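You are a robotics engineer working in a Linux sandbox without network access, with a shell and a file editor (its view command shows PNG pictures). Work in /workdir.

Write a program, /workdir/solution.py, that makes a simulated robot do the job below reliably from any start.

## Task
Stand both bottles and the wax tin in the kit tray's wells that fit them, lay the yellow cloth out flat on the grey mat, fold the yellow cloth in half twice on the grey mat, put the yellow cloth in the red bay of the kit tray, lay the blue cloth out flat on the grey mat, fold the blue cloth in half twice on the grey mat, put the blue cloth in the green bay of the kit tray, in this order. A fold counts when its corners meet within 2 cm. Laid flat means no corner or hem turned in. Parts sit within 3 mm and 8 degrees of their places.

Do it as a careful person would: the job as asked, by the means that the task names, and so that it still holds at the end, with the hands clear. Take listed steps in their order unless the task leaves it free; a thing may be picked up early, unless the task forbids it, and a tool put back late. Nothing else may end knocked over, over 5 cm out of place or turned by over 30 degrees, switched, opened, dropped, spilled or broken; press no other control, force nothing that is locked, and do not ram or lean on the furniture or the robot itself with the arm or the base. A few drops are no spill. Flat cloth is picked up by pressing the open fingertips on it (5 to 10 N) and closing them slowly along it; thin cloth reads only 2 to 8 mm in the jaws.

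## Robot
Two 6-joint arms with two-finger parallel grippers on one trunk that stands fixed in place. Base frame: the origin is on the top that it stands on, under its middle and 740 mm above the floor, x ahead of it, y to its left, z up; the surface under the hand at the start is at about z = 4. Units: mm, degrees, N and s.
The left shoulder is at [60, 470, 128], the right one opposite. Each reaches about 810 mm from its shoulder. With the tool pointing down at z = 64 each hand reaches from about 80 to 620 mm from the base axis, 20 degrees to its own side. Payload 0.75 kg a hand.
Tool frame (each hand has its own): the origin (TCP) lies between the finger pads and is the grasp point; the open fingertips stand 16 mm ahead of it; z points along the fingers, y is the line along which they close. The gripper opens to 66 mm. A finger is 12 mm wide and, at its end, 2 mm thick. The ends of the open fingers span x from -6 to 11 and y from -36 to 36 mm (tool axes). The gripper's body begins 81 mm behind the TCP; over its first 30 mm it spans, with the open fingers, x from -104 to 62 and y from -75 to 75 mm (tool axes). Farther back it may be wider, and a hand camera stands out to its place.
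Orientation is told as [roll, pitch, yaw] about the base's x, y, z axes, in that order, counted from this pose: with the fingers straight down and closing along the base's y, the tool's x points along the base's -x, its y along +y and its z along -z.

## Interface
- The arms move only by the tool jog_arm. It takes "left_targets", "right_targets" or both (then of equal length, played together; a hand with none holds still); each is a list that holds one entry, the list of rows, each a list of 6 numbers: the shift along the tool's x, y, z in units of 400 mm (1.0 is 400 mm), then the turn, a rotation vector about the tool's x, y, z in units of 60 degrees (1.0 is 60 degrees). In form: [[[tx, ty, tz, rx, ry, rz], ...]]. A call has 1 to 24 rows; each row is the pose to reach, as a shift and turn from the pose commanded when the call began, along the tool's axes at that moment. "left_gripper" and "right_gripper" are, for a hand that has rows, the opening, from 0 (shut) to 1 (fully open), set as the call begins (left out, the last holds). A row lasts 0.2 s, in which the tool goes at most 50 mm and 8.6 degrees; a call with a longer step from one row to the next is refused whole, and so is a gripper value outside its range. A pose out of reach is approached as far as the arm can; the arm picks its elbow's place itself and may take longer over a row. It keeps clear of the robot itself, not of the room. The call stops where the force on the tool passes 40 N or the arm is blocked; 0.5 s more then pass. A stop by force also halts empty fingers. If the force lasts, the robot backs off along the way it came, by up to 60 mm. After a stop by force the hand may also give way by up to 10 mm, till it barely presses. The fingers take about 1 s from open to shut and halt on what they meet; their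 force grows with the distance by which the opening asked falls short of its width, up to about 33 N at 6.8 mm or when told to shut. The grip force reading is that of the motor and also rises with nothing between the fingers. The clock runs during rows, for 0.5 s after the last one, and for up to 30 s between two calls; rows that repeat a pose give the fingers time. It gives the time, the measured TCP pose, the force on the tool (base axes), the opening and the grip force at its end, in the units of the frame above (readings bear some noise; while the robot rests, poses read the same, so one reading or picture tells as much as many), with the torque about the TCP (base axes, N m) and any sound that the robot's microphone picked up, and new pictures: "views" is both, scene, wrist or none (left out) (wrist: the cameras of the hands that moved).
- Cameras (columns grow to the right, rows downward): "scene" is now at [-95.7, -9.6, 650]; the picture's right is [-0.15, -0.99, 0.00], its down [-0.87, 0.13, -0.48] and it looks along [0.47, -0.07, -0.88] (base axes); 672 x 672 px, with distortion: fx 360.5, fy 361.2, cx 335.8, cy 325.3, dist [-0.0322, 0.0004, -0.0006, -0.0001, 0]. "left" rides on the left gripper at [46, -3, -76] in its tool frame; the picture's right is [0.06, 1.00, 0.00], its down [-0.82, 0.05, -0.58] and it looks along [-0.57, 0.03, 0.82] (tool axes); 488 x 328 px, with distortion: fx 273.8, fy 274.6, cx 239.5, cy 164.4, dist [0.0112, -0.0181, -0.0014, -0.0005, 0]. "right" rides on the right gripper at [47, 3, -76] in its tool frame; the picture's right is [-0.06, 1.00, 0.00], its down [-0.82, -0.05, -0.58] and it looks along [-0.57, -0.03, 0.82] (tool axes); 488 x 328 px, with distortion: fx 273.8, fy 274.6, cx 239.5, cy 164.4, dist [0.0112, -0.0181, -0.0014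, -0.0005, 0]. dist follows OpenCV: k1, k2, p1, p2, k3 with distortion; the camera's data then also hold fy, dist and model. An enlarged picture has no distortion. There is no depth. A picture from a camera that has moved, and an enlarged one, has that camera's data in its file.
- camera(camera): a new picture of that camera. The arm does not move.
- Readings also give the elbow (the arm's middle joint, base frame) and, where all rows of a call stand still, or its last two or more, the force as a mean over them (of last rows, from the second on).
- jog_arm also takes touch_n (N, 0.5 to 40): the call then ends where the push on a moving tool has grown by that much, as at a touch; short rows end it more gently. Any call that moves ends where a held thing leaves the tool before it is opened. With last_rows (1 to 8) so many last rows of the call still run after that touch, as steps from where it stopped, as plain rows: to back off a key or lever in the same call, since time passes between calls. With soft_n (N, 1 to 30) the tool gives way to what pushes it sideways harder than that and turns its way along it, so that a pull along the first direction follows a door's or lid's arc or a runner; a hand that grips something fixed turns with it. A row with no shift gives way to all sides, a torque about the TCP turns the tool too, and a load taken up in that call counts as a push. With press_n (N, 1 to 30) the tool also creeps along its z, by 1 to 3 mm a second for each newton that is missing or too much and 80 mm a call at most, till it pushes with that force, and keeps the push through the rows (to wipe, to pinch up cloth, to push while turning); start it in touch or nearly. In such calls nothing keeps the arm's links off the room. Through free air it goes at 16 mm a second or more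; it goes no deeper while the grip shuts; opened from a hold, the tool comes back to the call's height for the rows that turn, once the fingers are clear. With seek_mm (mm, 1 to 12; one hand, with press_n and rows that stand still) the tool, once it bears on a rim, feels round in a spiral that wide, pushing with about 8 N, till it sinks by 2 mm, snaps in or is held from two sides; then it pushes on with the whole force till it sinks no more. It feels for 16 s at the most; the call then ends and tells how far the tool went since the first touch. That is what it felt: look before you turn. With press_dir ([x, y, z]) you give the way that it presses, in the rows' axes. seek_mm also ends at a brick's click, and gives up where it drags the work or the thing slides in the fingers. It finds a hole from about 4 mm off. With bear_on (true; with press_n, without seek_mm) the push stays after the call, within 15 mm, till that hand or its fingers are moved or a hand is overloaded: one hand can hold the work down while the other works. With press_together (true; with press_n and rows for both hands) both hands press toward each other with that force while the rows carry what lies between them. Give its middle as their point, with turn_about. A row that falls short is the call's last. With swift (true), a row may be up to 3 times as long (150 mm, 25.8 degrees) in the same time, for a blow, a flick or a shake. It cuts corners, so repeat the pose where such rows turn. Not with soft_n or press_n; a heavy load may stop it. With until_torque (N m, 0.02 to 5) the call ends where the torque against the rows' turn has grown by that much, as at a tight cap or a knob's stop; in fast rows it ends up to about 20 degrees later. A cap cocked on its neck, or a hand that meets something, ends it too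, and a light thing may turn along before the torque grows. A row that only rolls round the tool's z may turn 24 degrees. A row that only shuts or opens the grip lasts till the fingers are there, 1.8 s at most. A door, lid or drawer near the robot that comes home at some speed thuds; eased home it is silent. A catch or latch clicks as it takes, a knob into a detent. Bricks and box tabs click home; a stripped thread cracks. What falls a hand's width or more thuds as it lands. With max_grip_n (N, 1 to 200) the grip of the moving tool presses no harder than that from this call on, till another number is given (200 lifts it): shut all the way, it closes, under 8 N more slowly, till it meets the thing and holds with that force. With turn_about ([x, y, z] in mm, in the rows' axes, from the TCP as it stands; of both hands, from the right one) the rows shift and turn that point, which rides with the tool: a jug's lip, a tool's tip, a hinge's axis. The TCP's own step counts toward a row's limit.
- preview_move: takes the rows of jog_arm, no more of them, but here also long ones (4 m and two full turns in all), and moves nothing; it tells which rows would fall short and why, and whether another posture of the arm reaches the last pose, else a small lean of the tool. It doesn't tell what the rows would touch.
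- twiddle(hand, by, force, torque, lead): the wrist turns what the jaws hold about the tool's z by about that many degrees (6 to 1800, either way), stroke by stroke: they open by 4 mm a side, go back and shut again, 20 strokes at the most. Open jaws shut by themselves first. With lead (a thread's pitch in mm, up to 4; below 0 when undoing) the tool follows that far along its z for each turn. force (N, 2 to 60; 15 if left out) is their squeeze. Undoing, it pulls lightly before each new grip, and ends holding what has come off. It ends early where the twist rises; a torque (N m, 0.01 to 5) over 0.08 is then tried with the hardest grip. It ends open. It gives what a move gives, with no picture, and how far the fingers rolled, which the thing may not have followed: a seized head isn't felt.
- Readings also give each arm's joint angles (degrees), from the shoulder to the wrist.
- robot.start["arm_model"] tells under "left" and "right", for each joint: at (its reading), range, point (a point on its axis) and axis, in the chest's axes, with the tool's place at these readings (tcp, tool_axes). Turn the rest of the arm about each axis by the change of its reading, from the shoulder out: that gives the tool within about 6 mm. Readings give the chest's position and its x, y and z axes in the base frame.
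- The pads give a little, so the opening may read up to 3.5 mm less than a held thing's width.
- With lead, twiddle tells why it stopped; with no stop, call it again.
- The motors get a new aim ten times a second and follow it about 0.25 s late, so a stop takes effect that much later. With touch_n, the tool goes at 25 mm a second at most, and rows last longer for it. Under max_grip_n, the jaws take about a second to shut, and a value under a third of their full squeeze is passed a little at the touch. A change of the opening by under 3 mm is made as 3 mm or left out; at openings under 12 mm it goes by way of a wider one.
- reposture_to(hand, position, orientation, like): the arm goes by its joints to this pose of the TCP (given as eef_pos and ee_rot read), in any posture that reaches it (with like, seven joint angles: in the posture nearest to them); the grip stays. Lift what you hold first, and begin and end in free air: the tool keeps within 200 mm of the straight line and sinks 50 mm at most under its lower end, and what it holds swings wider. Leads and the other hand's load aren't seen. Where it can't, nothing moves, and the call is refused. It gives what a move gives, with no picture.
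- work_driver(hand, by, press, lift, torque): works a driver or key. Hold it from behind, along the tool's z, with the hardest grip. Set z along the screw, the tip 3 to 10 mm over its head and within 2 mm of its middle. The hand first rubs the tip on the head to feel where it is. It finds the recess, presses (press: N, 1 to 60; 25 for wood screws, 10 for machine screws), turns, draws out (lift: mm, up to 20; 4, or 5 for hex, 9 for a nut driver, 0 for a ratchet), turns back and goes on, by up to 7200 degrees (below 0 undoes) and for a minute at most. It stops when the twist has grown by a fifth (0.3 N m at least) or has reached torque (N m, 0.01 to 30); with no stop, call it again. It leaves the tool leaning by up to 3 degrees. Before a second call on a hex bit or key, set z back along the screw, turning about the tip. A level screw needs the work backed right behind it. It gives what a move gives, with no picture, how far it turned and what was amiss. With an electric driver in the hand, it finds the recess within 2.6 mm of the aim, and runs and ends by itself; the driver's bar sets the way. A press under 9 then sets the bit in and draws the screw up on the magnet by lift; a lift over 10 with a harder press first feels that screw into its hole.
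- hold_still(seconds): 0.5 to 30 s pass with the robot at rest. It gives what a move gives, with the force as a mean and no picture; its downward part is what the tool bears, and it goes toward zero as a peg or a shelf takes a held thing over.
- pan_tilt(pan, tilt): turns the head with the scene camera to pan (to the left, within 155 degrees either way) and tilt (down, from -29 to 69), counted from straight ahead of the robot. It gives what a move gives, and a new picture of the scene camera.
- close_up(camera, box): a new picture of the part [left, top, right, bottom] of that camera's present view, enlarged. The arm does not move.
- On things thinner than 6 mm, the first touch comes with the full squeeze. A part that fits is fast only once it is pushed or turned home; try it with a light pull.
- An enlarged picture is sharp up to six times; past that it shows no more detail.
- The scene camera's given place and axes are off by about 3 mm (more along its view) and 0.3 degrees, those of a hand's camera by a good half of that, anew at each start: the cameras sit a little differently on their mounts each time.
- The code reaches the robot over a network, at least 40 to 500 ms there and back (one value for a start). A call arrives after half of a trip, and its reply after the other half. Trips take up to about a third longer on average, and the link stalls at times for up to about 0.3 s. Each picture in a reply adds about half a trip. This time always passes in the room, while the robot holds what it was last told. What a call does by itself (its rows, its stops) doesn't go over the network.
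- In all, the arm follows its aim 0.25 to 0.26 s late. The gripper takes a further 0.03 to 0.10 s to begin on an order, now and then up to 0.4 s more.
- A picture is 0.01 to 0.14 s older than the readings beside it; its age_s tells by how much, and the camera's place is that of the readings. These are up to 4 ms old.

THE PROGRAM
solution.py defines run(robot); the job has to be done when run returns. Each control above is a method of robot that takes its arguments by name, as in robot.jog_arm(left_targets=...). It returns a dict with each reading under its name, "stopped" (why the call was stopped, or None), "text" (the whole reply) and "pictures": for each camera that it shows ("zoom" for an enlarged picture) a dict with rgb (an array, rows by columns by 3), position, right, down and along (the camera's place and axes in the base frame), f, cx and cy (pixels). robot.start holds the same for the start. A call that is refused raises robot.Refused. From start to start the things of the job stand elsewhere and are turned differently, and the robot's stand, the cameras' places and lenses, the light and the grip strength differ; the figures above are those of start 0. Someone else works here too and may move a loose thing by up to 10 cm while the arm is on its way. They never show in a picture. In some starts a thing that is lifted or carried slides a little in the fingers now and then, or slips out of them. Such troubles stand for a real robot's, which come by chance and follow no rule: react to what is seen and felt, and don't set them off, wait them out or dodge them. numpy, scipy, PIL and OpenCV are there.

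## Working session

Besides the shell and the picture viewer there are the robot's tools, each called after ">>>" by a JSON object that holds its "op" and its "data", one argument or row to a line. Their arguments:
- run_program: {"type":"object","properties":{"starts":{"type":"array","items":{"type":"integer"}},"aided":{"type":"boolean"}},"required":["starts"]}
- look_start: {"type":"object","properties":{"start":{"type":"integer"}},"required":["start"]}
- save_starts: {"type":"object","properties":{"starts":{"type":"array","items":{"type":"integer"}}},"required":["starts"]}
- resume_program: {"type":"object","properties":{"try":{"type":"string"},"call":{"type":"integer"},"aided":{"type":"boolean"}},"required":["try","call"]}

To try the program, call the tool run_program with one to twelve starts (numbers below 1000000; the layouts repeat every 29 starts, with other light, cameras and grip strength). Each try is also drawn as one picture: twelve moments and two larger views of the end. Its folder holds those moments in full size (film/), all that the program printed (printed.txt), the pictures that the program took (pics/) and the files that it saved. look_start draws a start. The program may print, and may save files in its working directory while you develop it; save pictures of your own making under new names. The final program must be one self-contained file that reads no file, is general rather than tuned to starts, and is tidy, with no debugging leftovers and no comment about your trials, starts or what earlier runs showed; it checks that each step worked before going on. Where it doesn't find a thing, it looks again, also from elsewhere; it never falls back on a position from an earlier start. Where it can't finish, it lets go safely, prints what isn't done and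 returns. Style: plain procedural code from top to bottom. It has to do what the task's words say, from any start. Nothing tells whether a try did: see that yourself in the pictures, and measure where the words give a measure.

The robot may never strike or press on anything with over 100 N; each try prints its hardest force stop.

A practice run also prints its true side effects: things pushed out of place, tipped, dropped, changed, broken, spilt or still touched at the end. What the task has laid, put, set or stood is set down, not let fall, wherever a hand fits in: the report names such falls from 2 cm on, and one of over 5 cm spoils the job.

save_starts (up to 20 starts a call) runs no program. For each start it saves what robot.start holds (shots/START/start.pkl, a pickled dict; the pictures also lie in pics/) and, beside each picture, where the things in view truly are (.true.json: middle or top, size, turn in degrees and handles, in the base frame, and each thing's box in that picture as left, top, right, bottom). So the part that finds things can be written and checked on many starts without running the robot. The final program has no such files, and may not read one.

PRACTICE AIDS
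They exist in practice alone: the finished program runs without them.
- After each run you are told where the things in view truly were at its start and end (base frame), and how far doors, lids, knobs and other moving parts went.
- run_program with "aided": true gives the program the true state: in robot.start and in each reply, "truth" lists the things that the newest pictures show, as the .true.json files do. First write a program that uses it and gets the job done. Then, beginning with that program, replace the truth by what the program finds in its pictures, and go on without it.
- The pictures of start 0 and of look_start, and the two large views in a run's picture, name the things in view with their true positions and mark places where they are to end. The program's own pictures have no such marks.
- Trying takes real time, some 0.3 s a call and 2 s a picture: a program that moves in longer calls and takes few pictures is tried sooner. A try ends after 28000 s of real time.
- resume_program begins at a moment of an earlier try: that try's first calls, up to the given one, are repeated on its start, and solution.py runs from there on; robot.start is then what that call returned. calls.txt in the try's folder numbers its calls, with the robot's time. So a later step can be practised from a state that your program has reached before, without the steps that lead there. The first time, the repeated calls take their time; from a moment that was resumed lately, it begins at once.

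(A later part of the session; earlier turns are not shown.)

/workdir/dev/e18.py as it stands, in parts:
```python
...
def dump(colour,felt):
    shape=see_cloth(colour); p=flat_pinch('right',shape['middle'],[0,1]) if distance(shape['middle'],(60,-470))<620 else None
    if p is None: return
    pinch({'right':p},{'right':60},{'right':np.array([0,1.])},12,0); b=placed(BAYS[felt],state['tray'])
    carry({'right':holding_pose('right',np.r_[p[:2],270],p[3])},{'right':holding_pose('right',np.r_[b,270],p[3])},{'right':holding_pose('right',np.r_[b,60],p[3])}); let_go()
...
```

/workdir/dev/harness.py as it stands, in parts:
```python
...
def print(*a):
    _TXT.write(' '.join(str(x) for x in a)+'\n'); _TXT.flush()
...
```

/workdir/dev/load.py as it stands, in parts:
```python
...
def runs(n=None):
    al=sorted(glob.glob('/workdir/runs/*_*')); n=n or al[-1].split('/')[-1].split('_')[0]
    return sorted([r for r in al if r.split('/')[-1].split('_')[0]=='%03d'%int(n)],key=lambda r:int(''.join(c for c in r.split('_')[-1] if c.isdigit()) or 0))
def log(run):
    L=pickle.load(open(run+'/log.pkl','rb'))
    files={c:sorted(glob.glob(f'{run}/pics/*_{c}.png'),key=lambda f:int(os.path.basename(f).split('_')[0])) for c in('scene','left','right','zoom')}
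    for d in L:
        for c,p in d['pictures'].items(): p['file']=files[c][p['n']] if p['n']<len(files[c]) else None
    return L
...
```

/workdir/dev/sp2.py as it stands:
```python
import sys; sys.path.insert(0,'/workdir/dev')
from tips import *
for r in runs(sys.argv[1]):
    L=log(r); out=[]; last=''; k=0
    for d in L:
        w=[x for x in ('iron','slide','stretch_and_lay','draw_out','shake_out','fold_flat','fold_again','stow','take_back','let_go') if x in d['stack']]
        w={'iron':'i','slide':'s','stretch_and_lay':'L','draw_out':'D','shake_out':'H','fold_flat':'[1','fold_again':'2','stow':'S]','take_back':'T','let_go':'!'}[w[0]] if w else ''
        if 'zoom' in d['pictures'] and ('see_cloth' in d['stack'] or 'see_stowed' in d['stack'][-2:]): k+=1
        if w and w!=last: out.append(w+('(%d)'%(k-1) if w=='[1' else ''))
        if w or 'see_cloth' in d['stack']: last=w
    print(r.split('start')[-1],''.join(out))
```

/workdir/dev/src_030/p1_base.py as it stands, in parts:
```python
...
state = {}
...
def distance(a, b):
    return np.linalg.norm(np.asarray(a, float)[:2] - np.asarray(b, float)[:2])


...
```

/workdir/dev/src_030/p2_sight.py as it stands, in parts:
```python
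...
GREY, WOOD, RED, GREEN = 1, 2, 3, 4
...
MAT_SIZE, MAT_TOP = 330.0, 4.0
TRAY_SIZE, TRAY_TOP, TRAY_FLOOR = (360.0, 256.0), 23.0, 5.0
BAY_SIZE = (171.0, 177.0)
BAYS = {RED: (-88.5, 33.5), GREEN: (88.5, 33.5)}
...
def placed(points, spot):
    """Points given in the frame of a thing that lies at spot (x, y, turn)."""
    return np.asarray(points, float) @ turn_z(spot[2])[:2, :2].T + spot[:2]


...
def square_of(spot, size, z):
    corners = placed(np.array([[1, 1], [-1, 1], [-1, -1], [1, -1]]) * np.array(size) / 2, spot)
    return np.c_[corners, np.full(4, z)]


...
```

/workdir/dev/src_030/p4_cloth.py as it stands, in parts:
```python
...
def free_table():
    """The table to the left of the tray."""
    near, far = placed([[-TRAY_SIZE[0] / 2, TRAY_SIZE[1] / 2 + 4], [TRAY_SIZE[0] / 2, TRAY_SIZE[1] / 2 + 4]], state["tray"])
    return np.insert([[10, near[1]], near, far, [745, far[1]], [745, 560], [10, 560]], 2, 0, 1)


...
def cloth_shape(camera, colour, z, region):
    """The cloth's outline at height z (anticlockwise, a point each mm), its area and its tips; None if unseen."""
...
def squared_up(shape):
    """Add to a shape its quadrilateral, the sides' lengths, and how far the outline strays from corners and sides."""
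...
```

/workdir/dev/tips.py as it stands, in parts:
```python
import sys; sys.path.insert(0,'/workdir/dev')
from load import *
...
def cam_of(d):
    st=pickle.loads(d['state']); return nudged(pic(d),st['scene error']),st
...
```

>>> {"op": "run_program", "data": {
  "starts": [0,1,2,4,5,7,9,11],
  "aided": true
}}

```text
start 0: the program ran to its end; ended at 493 s after 278 calls; force stops 0; side effects: ck yellow is still touched; picture: runs/031_start0/film.png
truly, at the start (base frame, mm): white polish bottle middle [347.0, -538.0, 55.0], turned 105.0 degrees; lemon oil bottle middle [552.0, -510.0, 43.0], turned 119.0 degrees; wax tin middle [234.0, -532.0, 17.0], turned -158.0 degrees; yellow cloth middle [217.0, 231.0, 16.0], its own corners [[189.0, 257.0, 2.0], [171.0, 189.0, 36.0], [260.0, 122.0, 7.0], [281.0, 345.0, 5.0]], 40% lying open; grey mat top [345.0, -10.0, 4.0], turned -90.0 degrees; red bay of the kit tray top [267.0, -297.0, 5.0], turned -90.0 degrees; blue cloth middle [496.0, 291.0, 15.0], its own corners [[422.0, 325.0, 1.0], [485.0, 272.0, 1.0], [597.0, 255.0, 1.0], [527.0, 289.0, 33.0]], 23% lying open; green bay of the kit tray top [444.0, -297.0, 5.0], turned -90.0 degrees; kit tray middle [355.0, -330.0, 12.0], turned -90.0 degrees
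truly, at the end (base frame, mm): white polish bottle middle [347.0, -538.0, 55.0], turned 105.0 degrees; lemon oil bottle middle [552.0, -510.0, 43.0], turned 119.0 degrees; wax tin middle [234.0, -532.0, 17.0], turned -158.0 degrees; yellow cloth middle [243.0, -415.0, 27.0], its own corners [[319.0, -393.0, 31.0], [267.0, -416.0, 48.0], [226.0, -466.0, 15.0], [272.0, -278.0, 6.0]], 43% lying open; grey mat top [345.0, -10.0, 4.0], turned -90.0 degrees; red bay of the kit tray top [267.0, -297.0, 5.0], turned -90.0 degrees; blue cloth middle [496.0, 291.0, 15.0], its own corners [[422.0, 325.0, 1.0], [485.0, 272.0, 1.0], [597.0, 255.0, 1.0], [527.0, 289.0, 33.0]], 23% lying open; green bay of the kit tray top [444.0, -297.0, 5.0], turned -90.0 degrees; kit tray middle [355.0, -330.0, 12.0], turned -90.0 degrees

start 1: the program ran to its end; ended at 477 s after 314 calls; force stops 0; side effects: none; picture: runs/031_start1/film.png
truly, at the start (base frame, mm): white polish bottle middle [180.0, -535.0, 55.0], turned 179.0 degrees; lemon oil bottle middle [386.0, -569.0, 43.0], turned -100.0 degrees; wax tin middle [266.0, -517.0, 17.0], turned 173.0 degrees; yellow cloth middle [287.0, 342.0, 17.0], its own corners [[278.0, 355.0, 1.0], [223.0, 269.0, 18.0], [318.0, 224.0, 1.0], [360.0, 449.0, 5.0]], 41% lying open; grey mat top [395.0, -10.0, 4.0], turned -90.0 degrees; red bay of the kit tray top [317.0, -297.0, 5.0], turned -90.0 degrees; blue cloth middle [554.0, 245.0, 14.0], its own corners [[470.0, 299.0, 1.0], [526.0, 255.0, 1.0], [649.0, 195.0, 1.0], [645.0, 319.0, 1.0]], 30% lying open; green bay of the kit tray top [494.0, -297.0, 5.0], turned -90.0 degrees; kit tray middle [405.0, -330.0, 12.0], turned -90.0 degrees
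truly, at the end (base frame, mm): white polish bottle middle [180.0, -535.0, 55.0], turned 179.0 degrees; lemon oil bottle middle [386.0, -569.0, 43.0], turned -100.0 degrees; wax tin middle [266.0, -517.0, 17.0], turned 173.0 degrees; yellow cloth middle [374.0, -15.0, 5.0], its own corners [[505.0, 99.0, 5.0], [490.0, -144.0, 6.0], [243.0, -129.0, 5.0], [258.0, 123.0, 5.0]], 98% lying open; grey mat top [395.0, -10.0, 4.0], turned -90.0 degrees; red bay of the kit tray top [317.0, -297.0, 5.0], turned -90.0 degrees; blue cloth middle [554.0, 245.0, 14.0], its own corners [[470.0, 299.0, 1.0], [526.0, 255.0, 1.0], [649.0, 195.0, 1.0], [645.0, 319.0, 1.0]], 30% lying open; green bay of the kit tray top [494.0, -297.0, 5.0], turned -90.0 degrees; kit tray middle [405.0, -330.0, 12.0], turned -90.0 degrees

start 2: the program ran to its end; ended at 549 s after 317 calls; force stops 0; side effects: none; picture: runs/031_start2/film.png
truly, at the start (base frame, mm): white polish bottle middle [421.0, -581.0, 55.0], turned -85.0 degrees; lemon oil bottle middle [308.0, -534.0, 43.0], turned -30.0 degrees; wax tin middle [533.0, -538.0, 17.0], turned -53.0 degrees; yellow cloth middle [279.0, 255.0, 16.0], its own corners [[252.0, 277.0, 1.0], [199.0, 187.0, 2.0], [284.0, 133.0, 27.0], [386.0, 299.0, 4.0]], 40% lying open; grey mat top [395.0, -10.0, 4.0], turned -90.0 degrees; red bay of the kit tray top [316.0, -297.0, 5.0], turned -90.0 degrees; blue cloth middle [582.0, 227.0, 14.0], its own corners [[503.0, 284.0, 1.0], [554.0, 233.0, 1.0], [691.0, 173.0, 1.0], [640.0, 319.0, 1.0]], 32% lying open; green bay of the kit tray top [493.0, -297.0, 5.0], turned -90.0 degrees; kit tray middle [405.0, -330.0, 12.0], turned -90.0 degrees
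truly, at the end (base frame, mm): white polish bottle middle [421.0, -581.0, 55.0], turned -85.0 degrees; lemon oil bottle middle [308.0, -534.0, 43.0], turned -30.0 degrees; wax tin middle [533.0, -538.0, 17.0], turned -53.0 degrees; yellow cloth middle [393.0, -6.0, 5.0], its own corners [[277.0, 128.0, 11.0], [265.0, -117.0, 11.0], [511.0, -143.0, 5.0], [524.0, 100.0, 5.0]], 97% lying open; grey mat top [395.0, -10.0, 4.0], turned -90.0 degrees; red bay of the kit tray top [316.0, -297.0, 5.0], turned -90.0 degrees; blue cloth middle [582.0, 227.0, 14.0], its own corners [[503.0, 284.0, 1.0], [554.0, 233.0, 1.0], [691.0, 173.0, 1.0], [640.0, 319.0, 1.0]], 32% lying open; green bay of the kit tray top [493.0, -297.0, 5.0], turned -90.0 degrees; kit tray middle [405.0, -330.0, 12.0], turned -90.0 degrees

start 4: the program ran to its end; ended at 460 s after 291 calls; force stops 0; side effects: none; picture: runs/031_start4/film.png
truly, at the start (base frame, mm): white polish bottle middle [380.0, -519.0, 55.0], turned 83.0 degrees; lemon oil bottle middle [202.0, -551.0, 43.0], turned 93.0 degrees; wax tin middle [645.0, -528.0, 17.0], turned -30.0 degrees; yellow cloth middle [286.0, 326.0, 14.0], its own corners [[270.0, 340.0, 1.0], [186.0, 272.0, 2.0], [279.0, 204.0, 1.0], [377.0, 380.0, 1.0]], 43% lying open; grey mat top [395.0, -10.0, 4.0], turned -90.0 degrees; red bay of the kit tray top [316.0, -297.0, 5.0], turned -90.0 degrees; blue cloth middle [549.0, 260.0, 17.0], its own corners [[480.0, 307.0, 1.0], [532.0, 247.0, 1.0], [611.0, 166.0, 1.0], [550.0, 234.0, 42.0]], 25% lying open; green bay of the kit tray top [493.0, -297.0, 5.0], turned -90.0 degrees; kit tray middle [405.0, -330.0, 12.0], turned -90.0 degrees
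truly, at the end (base frame, mm): white polish bottle middle [380.0, -519.0, 55.0], turned 83.0 degrees; lemon oil bottle middle [202.0, -551.0, 43.0], turned 93.0 degrees; wax tin middle [645.0, -528.0, 17.0], turned -30.0 degrees; yellow cloth middle [377.0, -18.0, 5.0], its own corners [[500.0, 107.0, 5.0], [492.0, -140.0, 10.0], [247.0, -142.0, 7.0], [258.0, 103.0, 5.0]], 99% lying open; grey mat top [395.0, -10.0, 4.0], turned -90.0 degrees; red bay of the kit tray top [316.0, -297.0, 5.0], turned -90.0 degrees; blue cloth middle [549.0, 260.0, 17.0], its own corners [[480.0, 307.0, 1.0], [532.0, 247.0, 1.0], [611.0, 166.0, 1.0], [550.0, 234.0, 42.0]], 25% lying open; green bay of the kit tray top [493.0, -297.0, 5.0], turned -90.0 degrees; kit tray middle [405.0, -330.0, 12.0], turned -90.0 degrees

start 5: the program ran to its end; ended at 470 s after 294 calls; force stops 0; side effects: none; picture: runs/031_start5/film.png
truly, at the start (base frame, mm): white polish bottle middle [129.0, -585.0, 55.0], turned -157.0 degrees; lemon oil bottle middle [321.0, -529.0, 43.0], turned -172.0 degrees; wax tin middle [471.0, -537.0, 17.0], turned 169.0 degrees; yellow cloth middle [137.0, 248.0, 16.0], its own corners [[136.0, 261.0, 1.0], [64.0, 190.0, 21.0], [114.0, 141.0, 6.0], [254.0, 308.0, 2.0]], 40% lying open; grey mat top [295.0, -10.0, 4.0], turned -90.0 degrees; red bay of the kit tray top [216.0, -297.0, 5.0], turned -90.0 degrees; blue cloth middle [465.0, 251.0, 14.0], its own corners [[390.0, 305.0, 1.0], [450.0, 246.0, 1.0], [547.0, 201.0, 1.0], [549.0, 335.0, 1.0]], 31% lying open; green bay of the kit tray top [393.0, -297.0, 5.0], turned -90.0 degrees
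truly, at the end (base frame, mm): white polish bottle middle [129.0, -585.0, 55.0], turned -157.0 degrees; lemon oil bottle middle [321.0, -529.0, 43.0], turned -172.0 degrees; wax tin middle [471.0, -537.0, 17.0], turned 169.0 degrees; yellow cloth middle [273.0, -21.0, 5.0], its own corners [[375.0, 113.0, 22.0], [156.0, 76.0, 5.0], [163.0, -162.0, 5.0], [406.0, -127.0, 11.0]], 98% lying open; grey mat top [295.0, -10.0, 4.0], turned -90.0 degrees; red bay of the kit tray top [216.0, -297.0, 5.0], turned -90.0 degrees; blue cloth middle [465.0, 251.0, 14.0], its own corners [[390.0, 305.0, 1.0], [450.0, 246.0, 1.0], [547.0, 201.0, 1.0], [549.0, 335.0, 1.0]], 31% lying open; green bay of the kit tray top [393.0, -297.0, 5.0], turned -90.0 degrees; kit tray middle [305.0, -330.0, 12.0], turned -90.0 degrees

start 7: the program ran to its end; ended at 545 s after 335 calls; force stops 0; side effects: none; picture: runs/031_start7/film.png
truly, at the start (base frame, mm): white polish bottle middle [375.0, -566.0, 55.0], turned -136.0 degrees; lemon oil bottle middle [516.0, -588.0, 43.0], turned 52.0 degrees; wax tin middle [211.0, -581.0, 17.0], turned 179.0 degrees; yellow cloth middle [177.0, 240.0, 17.0], its own corners [[174.0, 234.0, 1.0], [105.0, 203.0, 21.0], [241.0, 139.0, 1.0], [244.0, 333.0, 1.0]], 37% lying open; grey mat top [345.0, -60.0, 4.0], turned -90.0 degrees; red bay of the kit tray top [266.0, -347.0, 5.0], turned -90.0 degrees; blue cloth middle [478.0, 209.0, 13.0], its own corners [[403.0, 249.0, 3.0], [473.0, 192.0, 0.0], [562.0, 168.0, 1.0], [550.0, 290.0, 14.0]], 26% lying open; green bay of the kit tray top [443.0, -347.0, 5.0], turned -90.0 degrees; kit tray middle [355.0, -380.0, 12.0], turned -90.0 degrees
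truly, at the end (base frame, mm): white polish bottle middle [375.0, -566.0, 55.0], turned -136.0 degrees; lemon oil bottle middle [516.0, -588.0, 43.0], turned 52.0 degrees; wax tin middle [211.0, -581.0, 17.0], turned 179.0 degrees; yellow cloth middle [343.0, -49.0, 6.0], its own corners [[221.0, 67.0, 5.0], [218.0, -173.0, 14.0], [459.0, -163.0, 10.0], [467.0, 66.0, 16.0]], 90% lying open; grey mat top [345.0, -60.0, 4.0], turned -90.0 degrees; red bay of the kit tray top [266.0, -347.0, 5.0], turned -90.0 degrees; blue cloth middle [478.0, 209.0, 13.0], its own corners [[403.0, 249.0, 3.0], [473.0, 192.0, 0.0], [562.0, 168.0, 1.0], [550.0, 290.0, 14.0]], 26% lying open; green bay of the kit tray top [443.0, -347.0, 5.0], turned -90.0 degrees; kit tray middle [355.0, -380.0, 12.0], turned -90.0 degrees

start 9: the program ran to its end; ended at 463 s after 318 calls; force stops 0; side effects: none; picture: runs/031_start9/film.png
truly, at the start (base frame, mm): white polish bottle middle [350.0, -628.0, 55.0], turned 91.0 degrees; lemon oil bottle middle [600.0, -546.0, 43.0], turned -76.0 degrees; wax tin middle [421.0, -558.0, 17.0], turned -155.0 degrees; yellow cloth middle [252.0, 242.0, 14.0], its own corners [[230.0, 255.0, 1.0], [182.0, 176.0, 1.0], [240.0, 119.0, 5.0], [378.0, 304.0, 4.0]], 46% lying open; grey mat top [395.0, -10.0, 4.0], turned -90.0 degrees; red bay of the kit tray top [316.0, -297.0, 5.0], turned -90.0 degrees; blue cloth middle [501.0, 276.0, 13.0], its own corners [[417.0, 321.0, 1.0], [476.0, 266.0, 1.0], [604.0, 231.0, 1.0], [532.0, 268.0, 13.0]], 27% lying open; green bay of the kit tray top [493.0, -297.0, 5.0], turned -90.0 degrees
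truly, at the end (base frame, mm): white polish bottle middle [350.0, -628.0, 55.0], turned 91.0 degrees; lemon oil bottle middle [600.0, -546.0, 43.0], turned -76.0 degrees; wax tin middle [421.0, -558.0, 17.0], turned -155.0 degrees; yellow cloth middle [384.0, -26.0, 5.0], its own corners [[508.0, 98.0, 10.0], [507.0, -149.0, 10.0], [262.0, -146.0, 15.0], [263.0, 92.0, 10.0]], 96% lying open; grey mat top [395.0, -10.0, 4.0], turned -90.0 degrees; red bay of the kit tray top [316.0, -297.0, 5.0], turned -90.0 degrees; blue cloth middle [501.0, 276.0, 13.0], its own corners [[417.0, 321.0, 1.0], [476.0, 266.0, 1.0], [604.0, 231.0, 1.0], [532.0, 268.0, 13.0]], 27% lying open; green bay of the kit tray top [493.0, -297.0, 5.0], turned -90.0 degrees; kit tray middle [405.0, -330.0, 12.0], turned -90.0 degrees

start 11: the program ran to its end; ended at 485 s after 304 calls; force stops 0; side effects: none; picture: runs/031_start11/film.png
truly, at the start (base frame, mm): white polish bottle middle [486.0, -515.0, 55.0], turned 177.0 degrees; lemon oil bottle middle [530.0, -587.0, 43.0], turned -125.0 degrees; wax tin middle [355.0, -547.0, 17.0], turned -103.0 degrees; yellow cloth middle [278.0, 325.0, 15.0], its own corners [[269.0, 328.0, 1.0], [242.0, 234.0, 1.0], [299.0, 216.0, 1.0], [360.0, 433.0, 6.0]], 41% lying open; grey mat top [395.0, -10.0, 4.0], turned -90.0 degrees; red bay of the kit tray top [316.0, -297.0, 5.0], turned -90.0 degrees; blue cloth middle [565.0, 263.0, 14.0], its own corners [[470.0, 273.0, 1.0], [545.0, 260.0, 1.0], [678.0, 267.0, 1.0], [615.0, 357.0, 1.0]], 30% lying open; green bay of the kit tray top [493.0, -297.0, 5.0], turned -90.0 degrees; kit tray middle [405.0, -330.0, 12.0], turned -90.0 degrees
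truly, at the end (base frame, mm): white polish bottle middle [486.0, -515.0, 55.0], turned 177.0 degrees; lemon oil bottle middle [530.0, -587.0, 43.0], turned -125.0 degrees; wax tin middle [355.0, -547.0, 17.0], turned -103.0 degrees; yellow cloth middle [395.0, -22.0, 5.0], its own corners [[522.0, -151.0, 5.0], [280.0, -137.0, 12.0], [275.0, 103.0, 11.0], [519.0, 100.0, 8.0]], 98% lying open; grey mat top [395.0, -10.0, 4.0], turned -90.0 degrees; red bay of the kit tray top [316.0, -297.0, 5.0], turned -90.0 degrees; blue cloth middle [565.0, 263.0, 14.0], its own corners [[470.0, 273.0, 1.0], [545.0, 260.0, 1.0], [678.0, 267.0, 1.0], [615.0, 357.0, 1.0]], 30% lying open; green bay of the kit tray top [493.0, -297.0, 5.0], turned -90.0 degrees; kit tray middle [405.0, -330.0, 12.0], turned -90.0 degrees
```

```bash
cd /workdir; grep -h "EAR" runs/031*/log.txt | sed 's/   EAR //; s/, /,/g; s/gap //; s/at //' | sort -s -k1,1 | awk '{printf "%s%s", ($1!=p?"\n"$1": ":" | "), $2" "$3" @"$4" "$6">"$7; p=$1}'; echo; python3 dev/sp2.py 031; tail -22 runs/031_start0/log.txt | cut -c1-170
```

```text
A: 0 (15,11) @15 (3,4)>(9,12) | 2 (1,11) @11 (1,11)>(1,11) | 1 (8,14) @12 (2,8)>(8,15) | 3 (8,0) @11 (8,-1)>(7,0) | 0 (5,10) @11 (1,0)>(1,3) | 0 (9,11) @11 (-1,3)>(2,8) | 1 (17,10) @16 (16,5)>(17,8) | 1 (-4,18) @11 (-5,18)>(-4,18) | 1 (1,9) @14 (1,8)>(1,9) | 3 (12,12) @10 (6,7)>(10,10) | 3 (-8,10) @11 (-8,9)>(-8,9) | 2 (3,11) @12 (-2,0)>(3,11)
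B: 1 (9,12) @15 (3,-1)>(3,8) | 3 (1,11) @12 (1,12)>(0,11) | 0 (21,17) @23 (12,16)>(8,17) | 2 (8,15) @15 (3,2)>(2,9) | 1 (19,10) @16 (15,-1)>(16,0) | 1 (2,8) @16 (-1,0)>(-5,6) | 2 (17,8) @14 (21,0)>(21,6) | 2 (-4,18) @16 (-2,18)>(-3,18) | 0 (15,18) @13 (-1,5)>(4,13) | 2 (1,9) @14 (4,8)>(1,9) | 1 (9,16) @16 (7,15)>(5,16) | 3 (3,11) @13 (1,0)>(1,9)
C: 2 (3,8) @18 (0,0)>(3,10) | 0 (23,12) @24 (9,0)>(12,5) | 1 (8,17) @19 (9,16)>(9,17) | 3 (2,9) @18 (1,2)>(7,14) | 2 (16,0) @22 (16,0)>(15,1) | 0 (19,12) @26 (12,12)>(10,12) | 3 (21,6) @24 (21,6)>(21,6) | 3 (-3,18) @18 (-3,18)>(-5,18) | 1 (4,13) @15 (1,10)>(4,13) | 3 (1,9) @18 (3,8)>(1,9) | 2 (5,16) @19 (6,16)>(6,16)
D: 3 (3,10) @15 (-1,-1)>(1,10) | 1 (12,5) @14 (9,0)>(11,5) | 2 (9,17) @16 (-9,3)>(-2,15) | 0 (11,14) @13 (0,-1)>(2,7) | 3 (15,1) @11 (15,-1)>(14,2) | 1 (10,12) @16 (-3,6)>(-1,9) | 0 (22,13) @16 (7,-1)>(5,6) | 2 (4,13) @13 (-3,-1)>(0,9) | 0 (20,8) @14 (15,8)>(18,8) | 0 (9,11) @15 (-4,0)>(-3,9) | 3 (6,16) @16 (-8,1)>(-2,13)
E: 0 (11,10) @19 (3,8)>(2,8) | 2 (11,5) @18 (11,9)>(12,13) | 3 (-2,15) @20 (-2,13)>(-2,14) | 1 (11,14) @22 (12,-1)>(8,0) | 2 (-1,9) @22 (-2,9)>(-4,10) | 0 (20,10) @19 (9,-1)>(6,0) | 0 (20,8) @26 (18,0)>(13,0) | 3 (0,9) @20 (6,-1)>(1,4) | 1 (18,8) @25 (19,11)>(15,11) | 1 (-3,9) @20 (2,-1)>(-1,8) | 0 (10,13) @21 (13,-1)>(9,9)
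F: 1 (2,8) @11 (1,12)>(1,11) | 3 (12,13) @9 (9,5)>(4,17) | 0 (10,14) @1 (-9,0)>(8,14) | 2 (8,0) @-2 (8,0)>(8,0) | 0 (0,19) @9 (-21,4)>(-12,0) | 3 (-4,10) @0 (-12,14)>(-6,9) | 0 (19,9) @-3 (17,10)>(17,10) | 0 (7,14) @1 (-16,17)>(-4,18) | 1 (13,0) @13 (-3,0)>(1,0) | 0 (13,9) @1 (-4,5)>(1,9) | 2 (15,11) @-2 (12,12)>(12,12) | 2 (-1,8) @2 (-12,13)>(-8,10) | 1 (9,9) @2 (-13,0)>(3,11)
arch: 0 (77,8) @19 (77,8)>(77,8) | 0 (9,5) @17 (4,0)>(5,2) | 0 (15,6) @18 (7,0)>(7,4) | 0 (9,5) @21 (3,6)>(1,5) | 0 (14,2) @20 (14,-1)>(13,0) | 0 (16,5) @17 (15,-1)>(13,0) | 0 (15,0) @15 (13,-1)>(12,0) | 0 (13,6) @21 (8,6)>(7,6) | 0 (7,0) @11 (-4,-1)>(1,0) | 0 (13,7) @16 (4,0)>(9,0) | 0 (12,0) @18 (13,-1)>(12,0) | 0 (10,7) @20 (6,6)>(4,5) | 0 (23,7) @17 (13,8)>(19,9) | 0 (10,5) @19 (2,0)>(3,6) | 0 (14,0) @17 (0,0)>(8,0) | 0 (9,6) @20 (6,0)>(7,7) | 0 (18,0) @20 (15,-1)>(14,0) | 0 (10,0) @20 (3,0)>(2,0) | 0 (6,7) @21 (1,8)>(0,8) | 0 (6,5) @22 (3,0)>(3,1) | 0 (17,7) @18 (13,-1)>(12,2) | 0 (18,6) @19 (4,6)>(4,6) | 0 (19,6) @22 (12,3)>(9,4) | 0 (24,6) @17 (22,3)>(22,3) | 0 (16,5) @17 (16,-1)>(16,1)
open: 0 (25,12) @3 (2,-1)>(11,14) | 0 (27,12) @3 (19,10)>(19,10) | 0 (32,16) @4 (-3,9)>(9,16)
0 LsiLiLi!
1 DLLiiLiLi!
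2 DLLiiLi!
4 DLLiiLiiL!
5 LLiiLLi!
7 LLisLiLi!
9 LiiLiiL!
11 DLiLiLiL!
#259 iron>touch_down>press>stay  t=458.9 w=3 |r n3 [273.2 -90.6  23.5 133.1   0.4   0.6] F[2.0, 2.1, 5.7] g1.4/32.8
#260 iron>touch_down>press>stay  t=460.1 w=2 |r n2 [273.2 -90.6  23.7 133.1   0.4   0.6] F[-1.2, -1.5, 6.8] g1.4/33.1
#261 spread>iron>press>stay  t=461.6 w=3 |r n3 [273.6 -90.   23.  133.1   0.4   0.8] F[-0.1, 2.1, 18.4] g1.4/33.0
#262 spread>iron>stroke>move  t=462.6 w=2 |l n1 [443.1  66.1  44.3 -47.7  -0.8   0.4] F[3.6, -2.7, 3.7] g0.0/23.0
#263 iron>stroke>descend>move  t=463.9 w=2 |l n2 [443.6  65.1  32.4 -47.5  -0.1   0.1] F[3.7, -4.1, 3.5] g0.0/22.8
#264 iron>stroke>descend>move  t=464.9 w=2 |l n1 [442.7  65.4  25.5 -47.5   0.1  -0.1] F[3.5, -4.0, 4.2] g0.0/22.8
#265 iron>stroke>glide>move  t=466.1 w=2 |l n2 [447.8  70.9  24.2 -47.6  -0.1   0.1] F[-10.3, 10.4, 0.2] g0.0/23.0
#266 iron>stroke>glide>move  t=467.4 w=3 |l n2 [456.3  80.2  24.1 -47.   -0.1   0.2] F[-12.7, 12.3, 0.0] g0.0/23.3
#267 iron>stroke>glide>move  t=468.7 w=3 |l n2 [464.6  84.2  26.  -47.6  -0.1   0.2] F[-13.1, 13.3, -1.6] g0.0/23.1
#268 spread>iron>press>stay  t=470.4 w=4 |l n4 [466.6  82.3  21.  -47.6   0.3  -0.1] F[0.2, 0.2, 11.3] g0.0/22.9
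#269 spread>iron>rise>move  t=471.7 w=2 |l n2 [462.3  86.3  27.2 -47.6  -1.2   1.3] F[-2.4, 2.1, -6.2] g0.0/23.5
#270 spread>iron>stay  t=473.3 w=3 |l n4 [463.   85.9  29.1 -47.6  -1.1   1.2] F[-2.6, 2.3, -5.5] g0.0/23.5
   EAR arch 0 (77, 8) at 19 gap 0.0 (77, 8) (77, 8)
#271 spread>iron>rise>move  t=474.8 w=4 |l n3 [464.1  85.2  68.9 -47.5  -1.2   1.4] F[-0.4, -0.4, -6.6] g0.0/22.7 |r n3 [270.2 -96.7  46.9 132.7  -0.7  -1.3] F[1.0, -0.3,
#272 spread>see_cloth>park>travel  t=480.1 w=13 |l n21 [243.8 442.8 262.  -10.    0.2  -0.5] F[5.6, -1.8, 4.4] g0.0/23.2 |r n21 [ 241.1 -439.   264.6   10.    -0.5   -0.1
#273 spread>see_cloth>scene_picture camera t=None w=2 scene:9
#274 spread>see_cloth>scene_picture camera t=None w=3 scene:10
#275 spread>see_cloth>scene_picture camera t=None w=2 scene:11
   GIVEUP the yellow cloth was not found
#276 let_go>move  t=484.4 w=7 |r n9 [ 239.3 -439.1   58.6    9.4   -0.4   -0.3] F[1.2, -0.8, 4.9] g1.4/33.0
#277 let_go>stay  t=490.7 w=15 |l n3 [241.8 443.1 261.2  -9.7  -0.1  -0.4] F[3.9, -0.2, 1.3] g29.9/0.0 |r n3 [ 238.5 -438.7   57.3    9.4   -0.5   -0.3] F[-0.7, -1.0, 2.3
#278 let_go>move  t=492.4 w=4 |l n4 [241.6 443.1 261.1  -9.7  -0.1  -0.4] F[4.2, -0.9, 1.5] g29.9/0.0 |r n4 [ 235.6 -440.8  135.5    9.3   -1.3   -0.2] F[0.5, 1.6, -5.0] 
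```

```bash
cd /workdir; cat > dev/gd.py <<'E'
# gather (camera, colour, tag, true corners, state) for each OWN one/two/bay line
import sys,re; sys.path.insert(0,'/workdir/dev')
from tips import *
out=[]
for n in sys.argv[1:]:
  for r in sorted(runs(n),key=lambda s:int(s.split('start')[-1])):
    L=log(r); lines=open(r+'/log.txt').read().split('\n'); z=None; k=0
    for l in lines:
        if l.startswith('#') and 'zoom:' in l and ('see_cloth' in l or 'see_stowed>scene_zoom' in l or 'see_stowed>cloth' in l): z=int(l.split()[0][1:])
        l=l.strip()
        if l.startswith('CASE'): k+=1
        if l.startswith('OWN') and l.split()[1] in('flat','one','two','bay'):
            tag=l.split()[1]
            if tag=='bay' and int(n)<29: continue
            cam,st=cam_of(L[z]); out.append({'id':f"{int(n)}.{r.split('start')[-1]}.{k}",'tag':tag,'cam':cam,'st':{a:b for a,b in st.items() if a!='reply'},'c':np.array(eval(re.search(r'\[\[.*\]\]',l).group(0)),float)})
pickle.dump(out,open('/tmp/gd.pkl','wb')); print({t:sum(o['tag']==t for o in out) for t in('flat','one','two','bay')})
E
python3 dev/gd.py 28 29 30
cat > dev/gf.py <<'E'
import sys; sys.path.insert(0,'/workdir/dev')
from tips import *
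np.set_printoptions(suppress=True,linewidth=170)
D=pickle.load(open('/tmp/gd.pkl','rb')); tag=sys.argv[1]; rows=[]
def far(c,n=2): return max(np.linalg.norm((a-b)[:n]) for a in c for b in c)
for o in D:
    if o['tag']!=tag: continue
    state.update(o['st']); col=state['colour']
    if tag=='bay':
        bay=np.r_[placed(BAYS[RED if col=='yellow' else GREEN],state['tray']),state['tray'][2]]; region=square_of(bay,np.array(BAY_SIZE)+50,TRAY_TOP); sh=cloth_shape(o['cam'],col,TRAY_FLOOR+6,region)
    else: sh=cloth_shape(o['cam'],col,MAT_TOP+(5 if tag=='two' else 3),free_table())
    sh=squared_up(sh); c=o['c']; e=far(c) if tag!='one' else max(distance(c[0],c[3]),distance(c[1],c[2]))
    box=sorted(cv2.minAreaRect(sh['outline'].astype(np.float32))[1]); hull=cv2.contourArea(cv2.convexHull(sh['outline'].astype(np.float32)))
    rows.append((round(e),o['id'],round(sh['area']/1000,1),np.round(box).astype(int).tolist(),round(sh['area']/hull,3),sh['sides'].round().astype(int).tolist(),sh['missing'].round().astype(int).tolist(),round(sh['ragged'])))
for r in sorted(rows): print(*[str(x).replace(' ','') for x in r])
E
python3 dev/gf.py two; echo; python3 dev/gf.py bay
```

```text
{'flat': 42, 'one': 42, 'two': 42, 'bay': 20}
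5 28.21.1 16.2 [128,131] 0.98 [126,131,127,125] [1,5,1,1] 1
6 28.17.2 16.1 [130,131] 0.979 [123,132,129,125] [2,6,1,3] 2
8 28.13.1 16.3 [131,133] 0.97 [125,132,129,126] [4,6,3,2] 2
8 29.4.1 16.5 [131,135] 0.971 [125,137,130,127] [4,10,11,2] 3
8 29.7.1 16.0 [130,132] 0.977 [124,128,128,127] [3,5,4,3] 1
9 29.10.1 16.3 [130,131] 0.978 [128,128,128,127] [4,6,1,1] 1
10 29.5.1 16.2 [130,131] 0.972 [123,130,128,128] [4,4,1,1] 2
11 28.18.1 17.0 [133,135] 0.982 [135,129,128,131] [6,4,4,1] 1
11 29.3.2 16.6 [133,135] 0.971 [132,123,128,133] [2,4,1,3] 1
12 30.7.1 16.4 [131,133] 0.964 [129,127,128,127] [2,2,0,2] 1
14 28.13.2 17.2 [135,141] 0.962 [131,145,131,124] [2,10,15,1] 3
14 28.14.1 16.5 [130,135] 0.976 [127,134,129,126] [2,7,7,2] 2
14 28.15.1 16.9 [134,134] 0.974 [134,135,126,127] [4,9,2,2] 1
14 28.16.1 16.0 [132,135] 0.96 [134,128,117,129] [3,10,1,4] 5
14 28.19.1 16.8 [133,136] 0.973 [126,140,131,125] [2,5,8,1] 1
15 28.20.2 16.5 [133,138] 0.953 [128,135,131,124] [0,13,13,1] 3
16 28.12.1 16.1 [128,138] 0.975 [117,141,130,125] [2,13,3,6] 3
16 29.7.2 16.5 [131,133] 0.977 [126,130,132,128] [4,5,3,4] 2
17 28.21.2 16.8 [130,137] 0.983 [129,133,128,129] [3,10,1,5] 1
17 29.9.1 16.8 [132,140] 0.968 [125,143,130,123] [1,5,12,1] 2
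17 30.0.1 16.4 [130,133] 0.968 [130,128,128,127] [2,4,1,2] 1
18 28.22.1 16.6 [129,134] 0.98 [128,130,128,129] [3,4,0,0] 2
18 29.0.1 16.6 [130,134] 0.98 [129,132,128,127] [2,9,1,1] 3
18 29.0.2 16.1 [129,132] 0.98 [123,131,126,127] [3,5,1,1] 1
19 28.17.1 16.9 [131,137] 0.979 [129,140,127,127] [3,12,2,5] 1
19 28.18.2 16.7 [134,135] 0.978 [133,135,129,125] [6,11,4,2] 3
20 30.9.2 17.0 [134,136] 0.983 [137,135,129,126] [4,15,3,1] 3
22 29.11.1 16.5 [129,134] 0.985 [125,134,129,126] [3,3,6,0] 1
22 29.11.2 16.7 [131,132] 0.984 [129,128,128,132] [1,4,1,4] 2
23 29.8.1 16.0 [133,134] 0.958 [125,130,125,127] [2,11,1,2] 6
24 28.12.2 16.1 [131,132] 0.967 [124,128,129,127] [3,3,2,4] 2
24 29.6.1 16.4 [130,134] 0.976 [125,136,129,126] [3,12,10,2] 2
25 28.23.1 18.0 [140,142] 0.963 [135,141,142,126] [1,4,17,1] 14
26 30.10.1 17.4 [133,152] 0.966 [126,157,131,123] [1,5,19,1] 16
31 30.9.1 17.4 [136,139] 0.965 [133,137,134,127] [4,8,9,3] 6
34 29.5.2 17.1 [132,148] 0.961 [155,137,112,131] [7,20,0,9] 11
39 28.16.2 16.1 [143,144] 0.933 [156,161,83,124] [3,15,1,2] 10
54 28.14.2 16.3 [132,139] 0.957 [136,127,122,127] [5,9,3,2] 2
54 30.11.1 17.5 [148,148] 0.931 [147,141,126,125] [8,18,7,4] 13
163 29.3.1 19.1 [134,172] 0.951 [169,129,131,129] [2,2,1,0] 2
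164 28.15.2 20.8 [154,192] 0.917 [202,119,128,158] [20,6,1,2] 16
168 28.20.1 20.6 [137,190] 0.958 [193,129,125,150] [16,1,0,1] 4

10 29.10.1 15.7 [132,132] 0.946 [127,113,131,130] [3,0,2,6] 3
14 29.4.1 16.3 [133,134] 0.941 [130,122,130,130] [3,2,4,11] 3
15 29.5.1 16.0 [130,135] 0.948 [127,121,127,131] [3,1,4,6] 3
15 29.9.1 16.8 [137,138] 0.952 [124,126,138,134] [2,1,2,14] 5
16 29.0.2 15.1 [132,137] 0.907 [125,109,128,127] [5,1,3,4] 10
16 30.0.1 15.1 [126,134] 0.919 [121,118,125,126] [3,4,3,3] 5
17 29.7.1 16.1 [134,134] 0.925 [123,127,134,122] [1,4,0,7] 6
21 29.0.1 15.9 [129,130] 0.965 [126,124,129,125] [2,1,2,2] 2
21 29.3.2 16.7 [130,151] 0.924 [126,139,128,125] [3,4,2,6] 11
25 29.11.1 16.6 [129,147] 0.952 [126,123,120,149] [4,0,1,7] 2
25 29.6.1 15.4 [130,133] 0.924 [121,124,131,120] [4,2,2,4] 10
25 30.9.1 16.2 [134,139] 0.924 [124,120,131,133] [3,1,3,11] 6
29 29.7.2 17.5 [141,144] 0.954 [131,138,132,138] [5,2,9,22] 7
29 29.8.1 15.9 [127,137] 0.955 [131,115,131,128] [4,1,4,4] 5
34 30.9.2 16.0 [131,132] 0.956 [128,127,129,123] [3,5,2,3] 5
42 30.10.1 17.0 [140,152] 0.94 [132,119,150,142] [5,3,26,24] 23
47 30.7.1 15.9 [131,137] 0.946 [125,115,132,131] [4,5,1,6] 4
48 29.11.2 18.8 [145,157] 0.931 [139,140,146,132] [3,12,5,7] 15
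48 30.11.1 17.2 [129,159] 0.923 [127,141,113,156] [6,3,13,4] 14
57 29.5.2 18.1 [152,155] 0.897 [127,140,149,144] [3,10,24,30] 28
```

```bash
cd /workdir; python3 dev/hl.py 30; python3 dev/v2.py 030 two,hang,bay 6 240 7:0 9:1 10:0 9:0 0:0 11:0; cp view/a.png /tmp/a1.png; python3 dev/v2.py 029 two,hang,bay 6 240 7:1 11:0 9:0 10:0;python3 -c "
import cv2,numpy as np
cv2.imwrite('view/a.png',np.vstack([cv2.imread('/tmp/a1.png'),cv2.imread('view/a.png')]))"
```

```text
0y 20 46 before [90. 86. 95. 83.] hang [7. 7. 4. 4.] bay [0. 4. 2. 2.] dx [-4.  2. -2. -2.] dy [-6. -5. -9. -7.]
7y 20 46 before [90. 92. 90. 84.] hang [ 3. 17. 18. 12.] bay [ 5. 13. 12.  9.] dx [13.  8.  9.  3.] dy [ 34. -15. -12. -17.]
9y 20 46 before [ 80.  73. 103.  99.] hang [20. 11.  6. -6.] bay [18. 11.  5.  1.] dx [17. 12.  6.  2.] dy [-2.  3.  3.  5.]
9b 20 46 before [84. 96. 85. 82.] hang [-3. 11. 19. 22.] bay [-1.  7. 12. 17.] dx [-15.  -3.  10.  14.] dy [-22. -25. -10. -13.]
10y 20 46 before [81. 84. 91. 87.] hang [-6.  8.  3.  8.] bay [-23. -15. -17.   9.] dx [-17. -11.  -3.  21.] dy [24. 19. 29. 16.]
11y 20 46 before [ 84.  83. 101.  74.] hang [ 0.  9. 14. 16.] bay [-5.  7. 10. 12.] dx [-16.   3.   5.   8.] dy [-15.  -9. -16.  -9.]
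```

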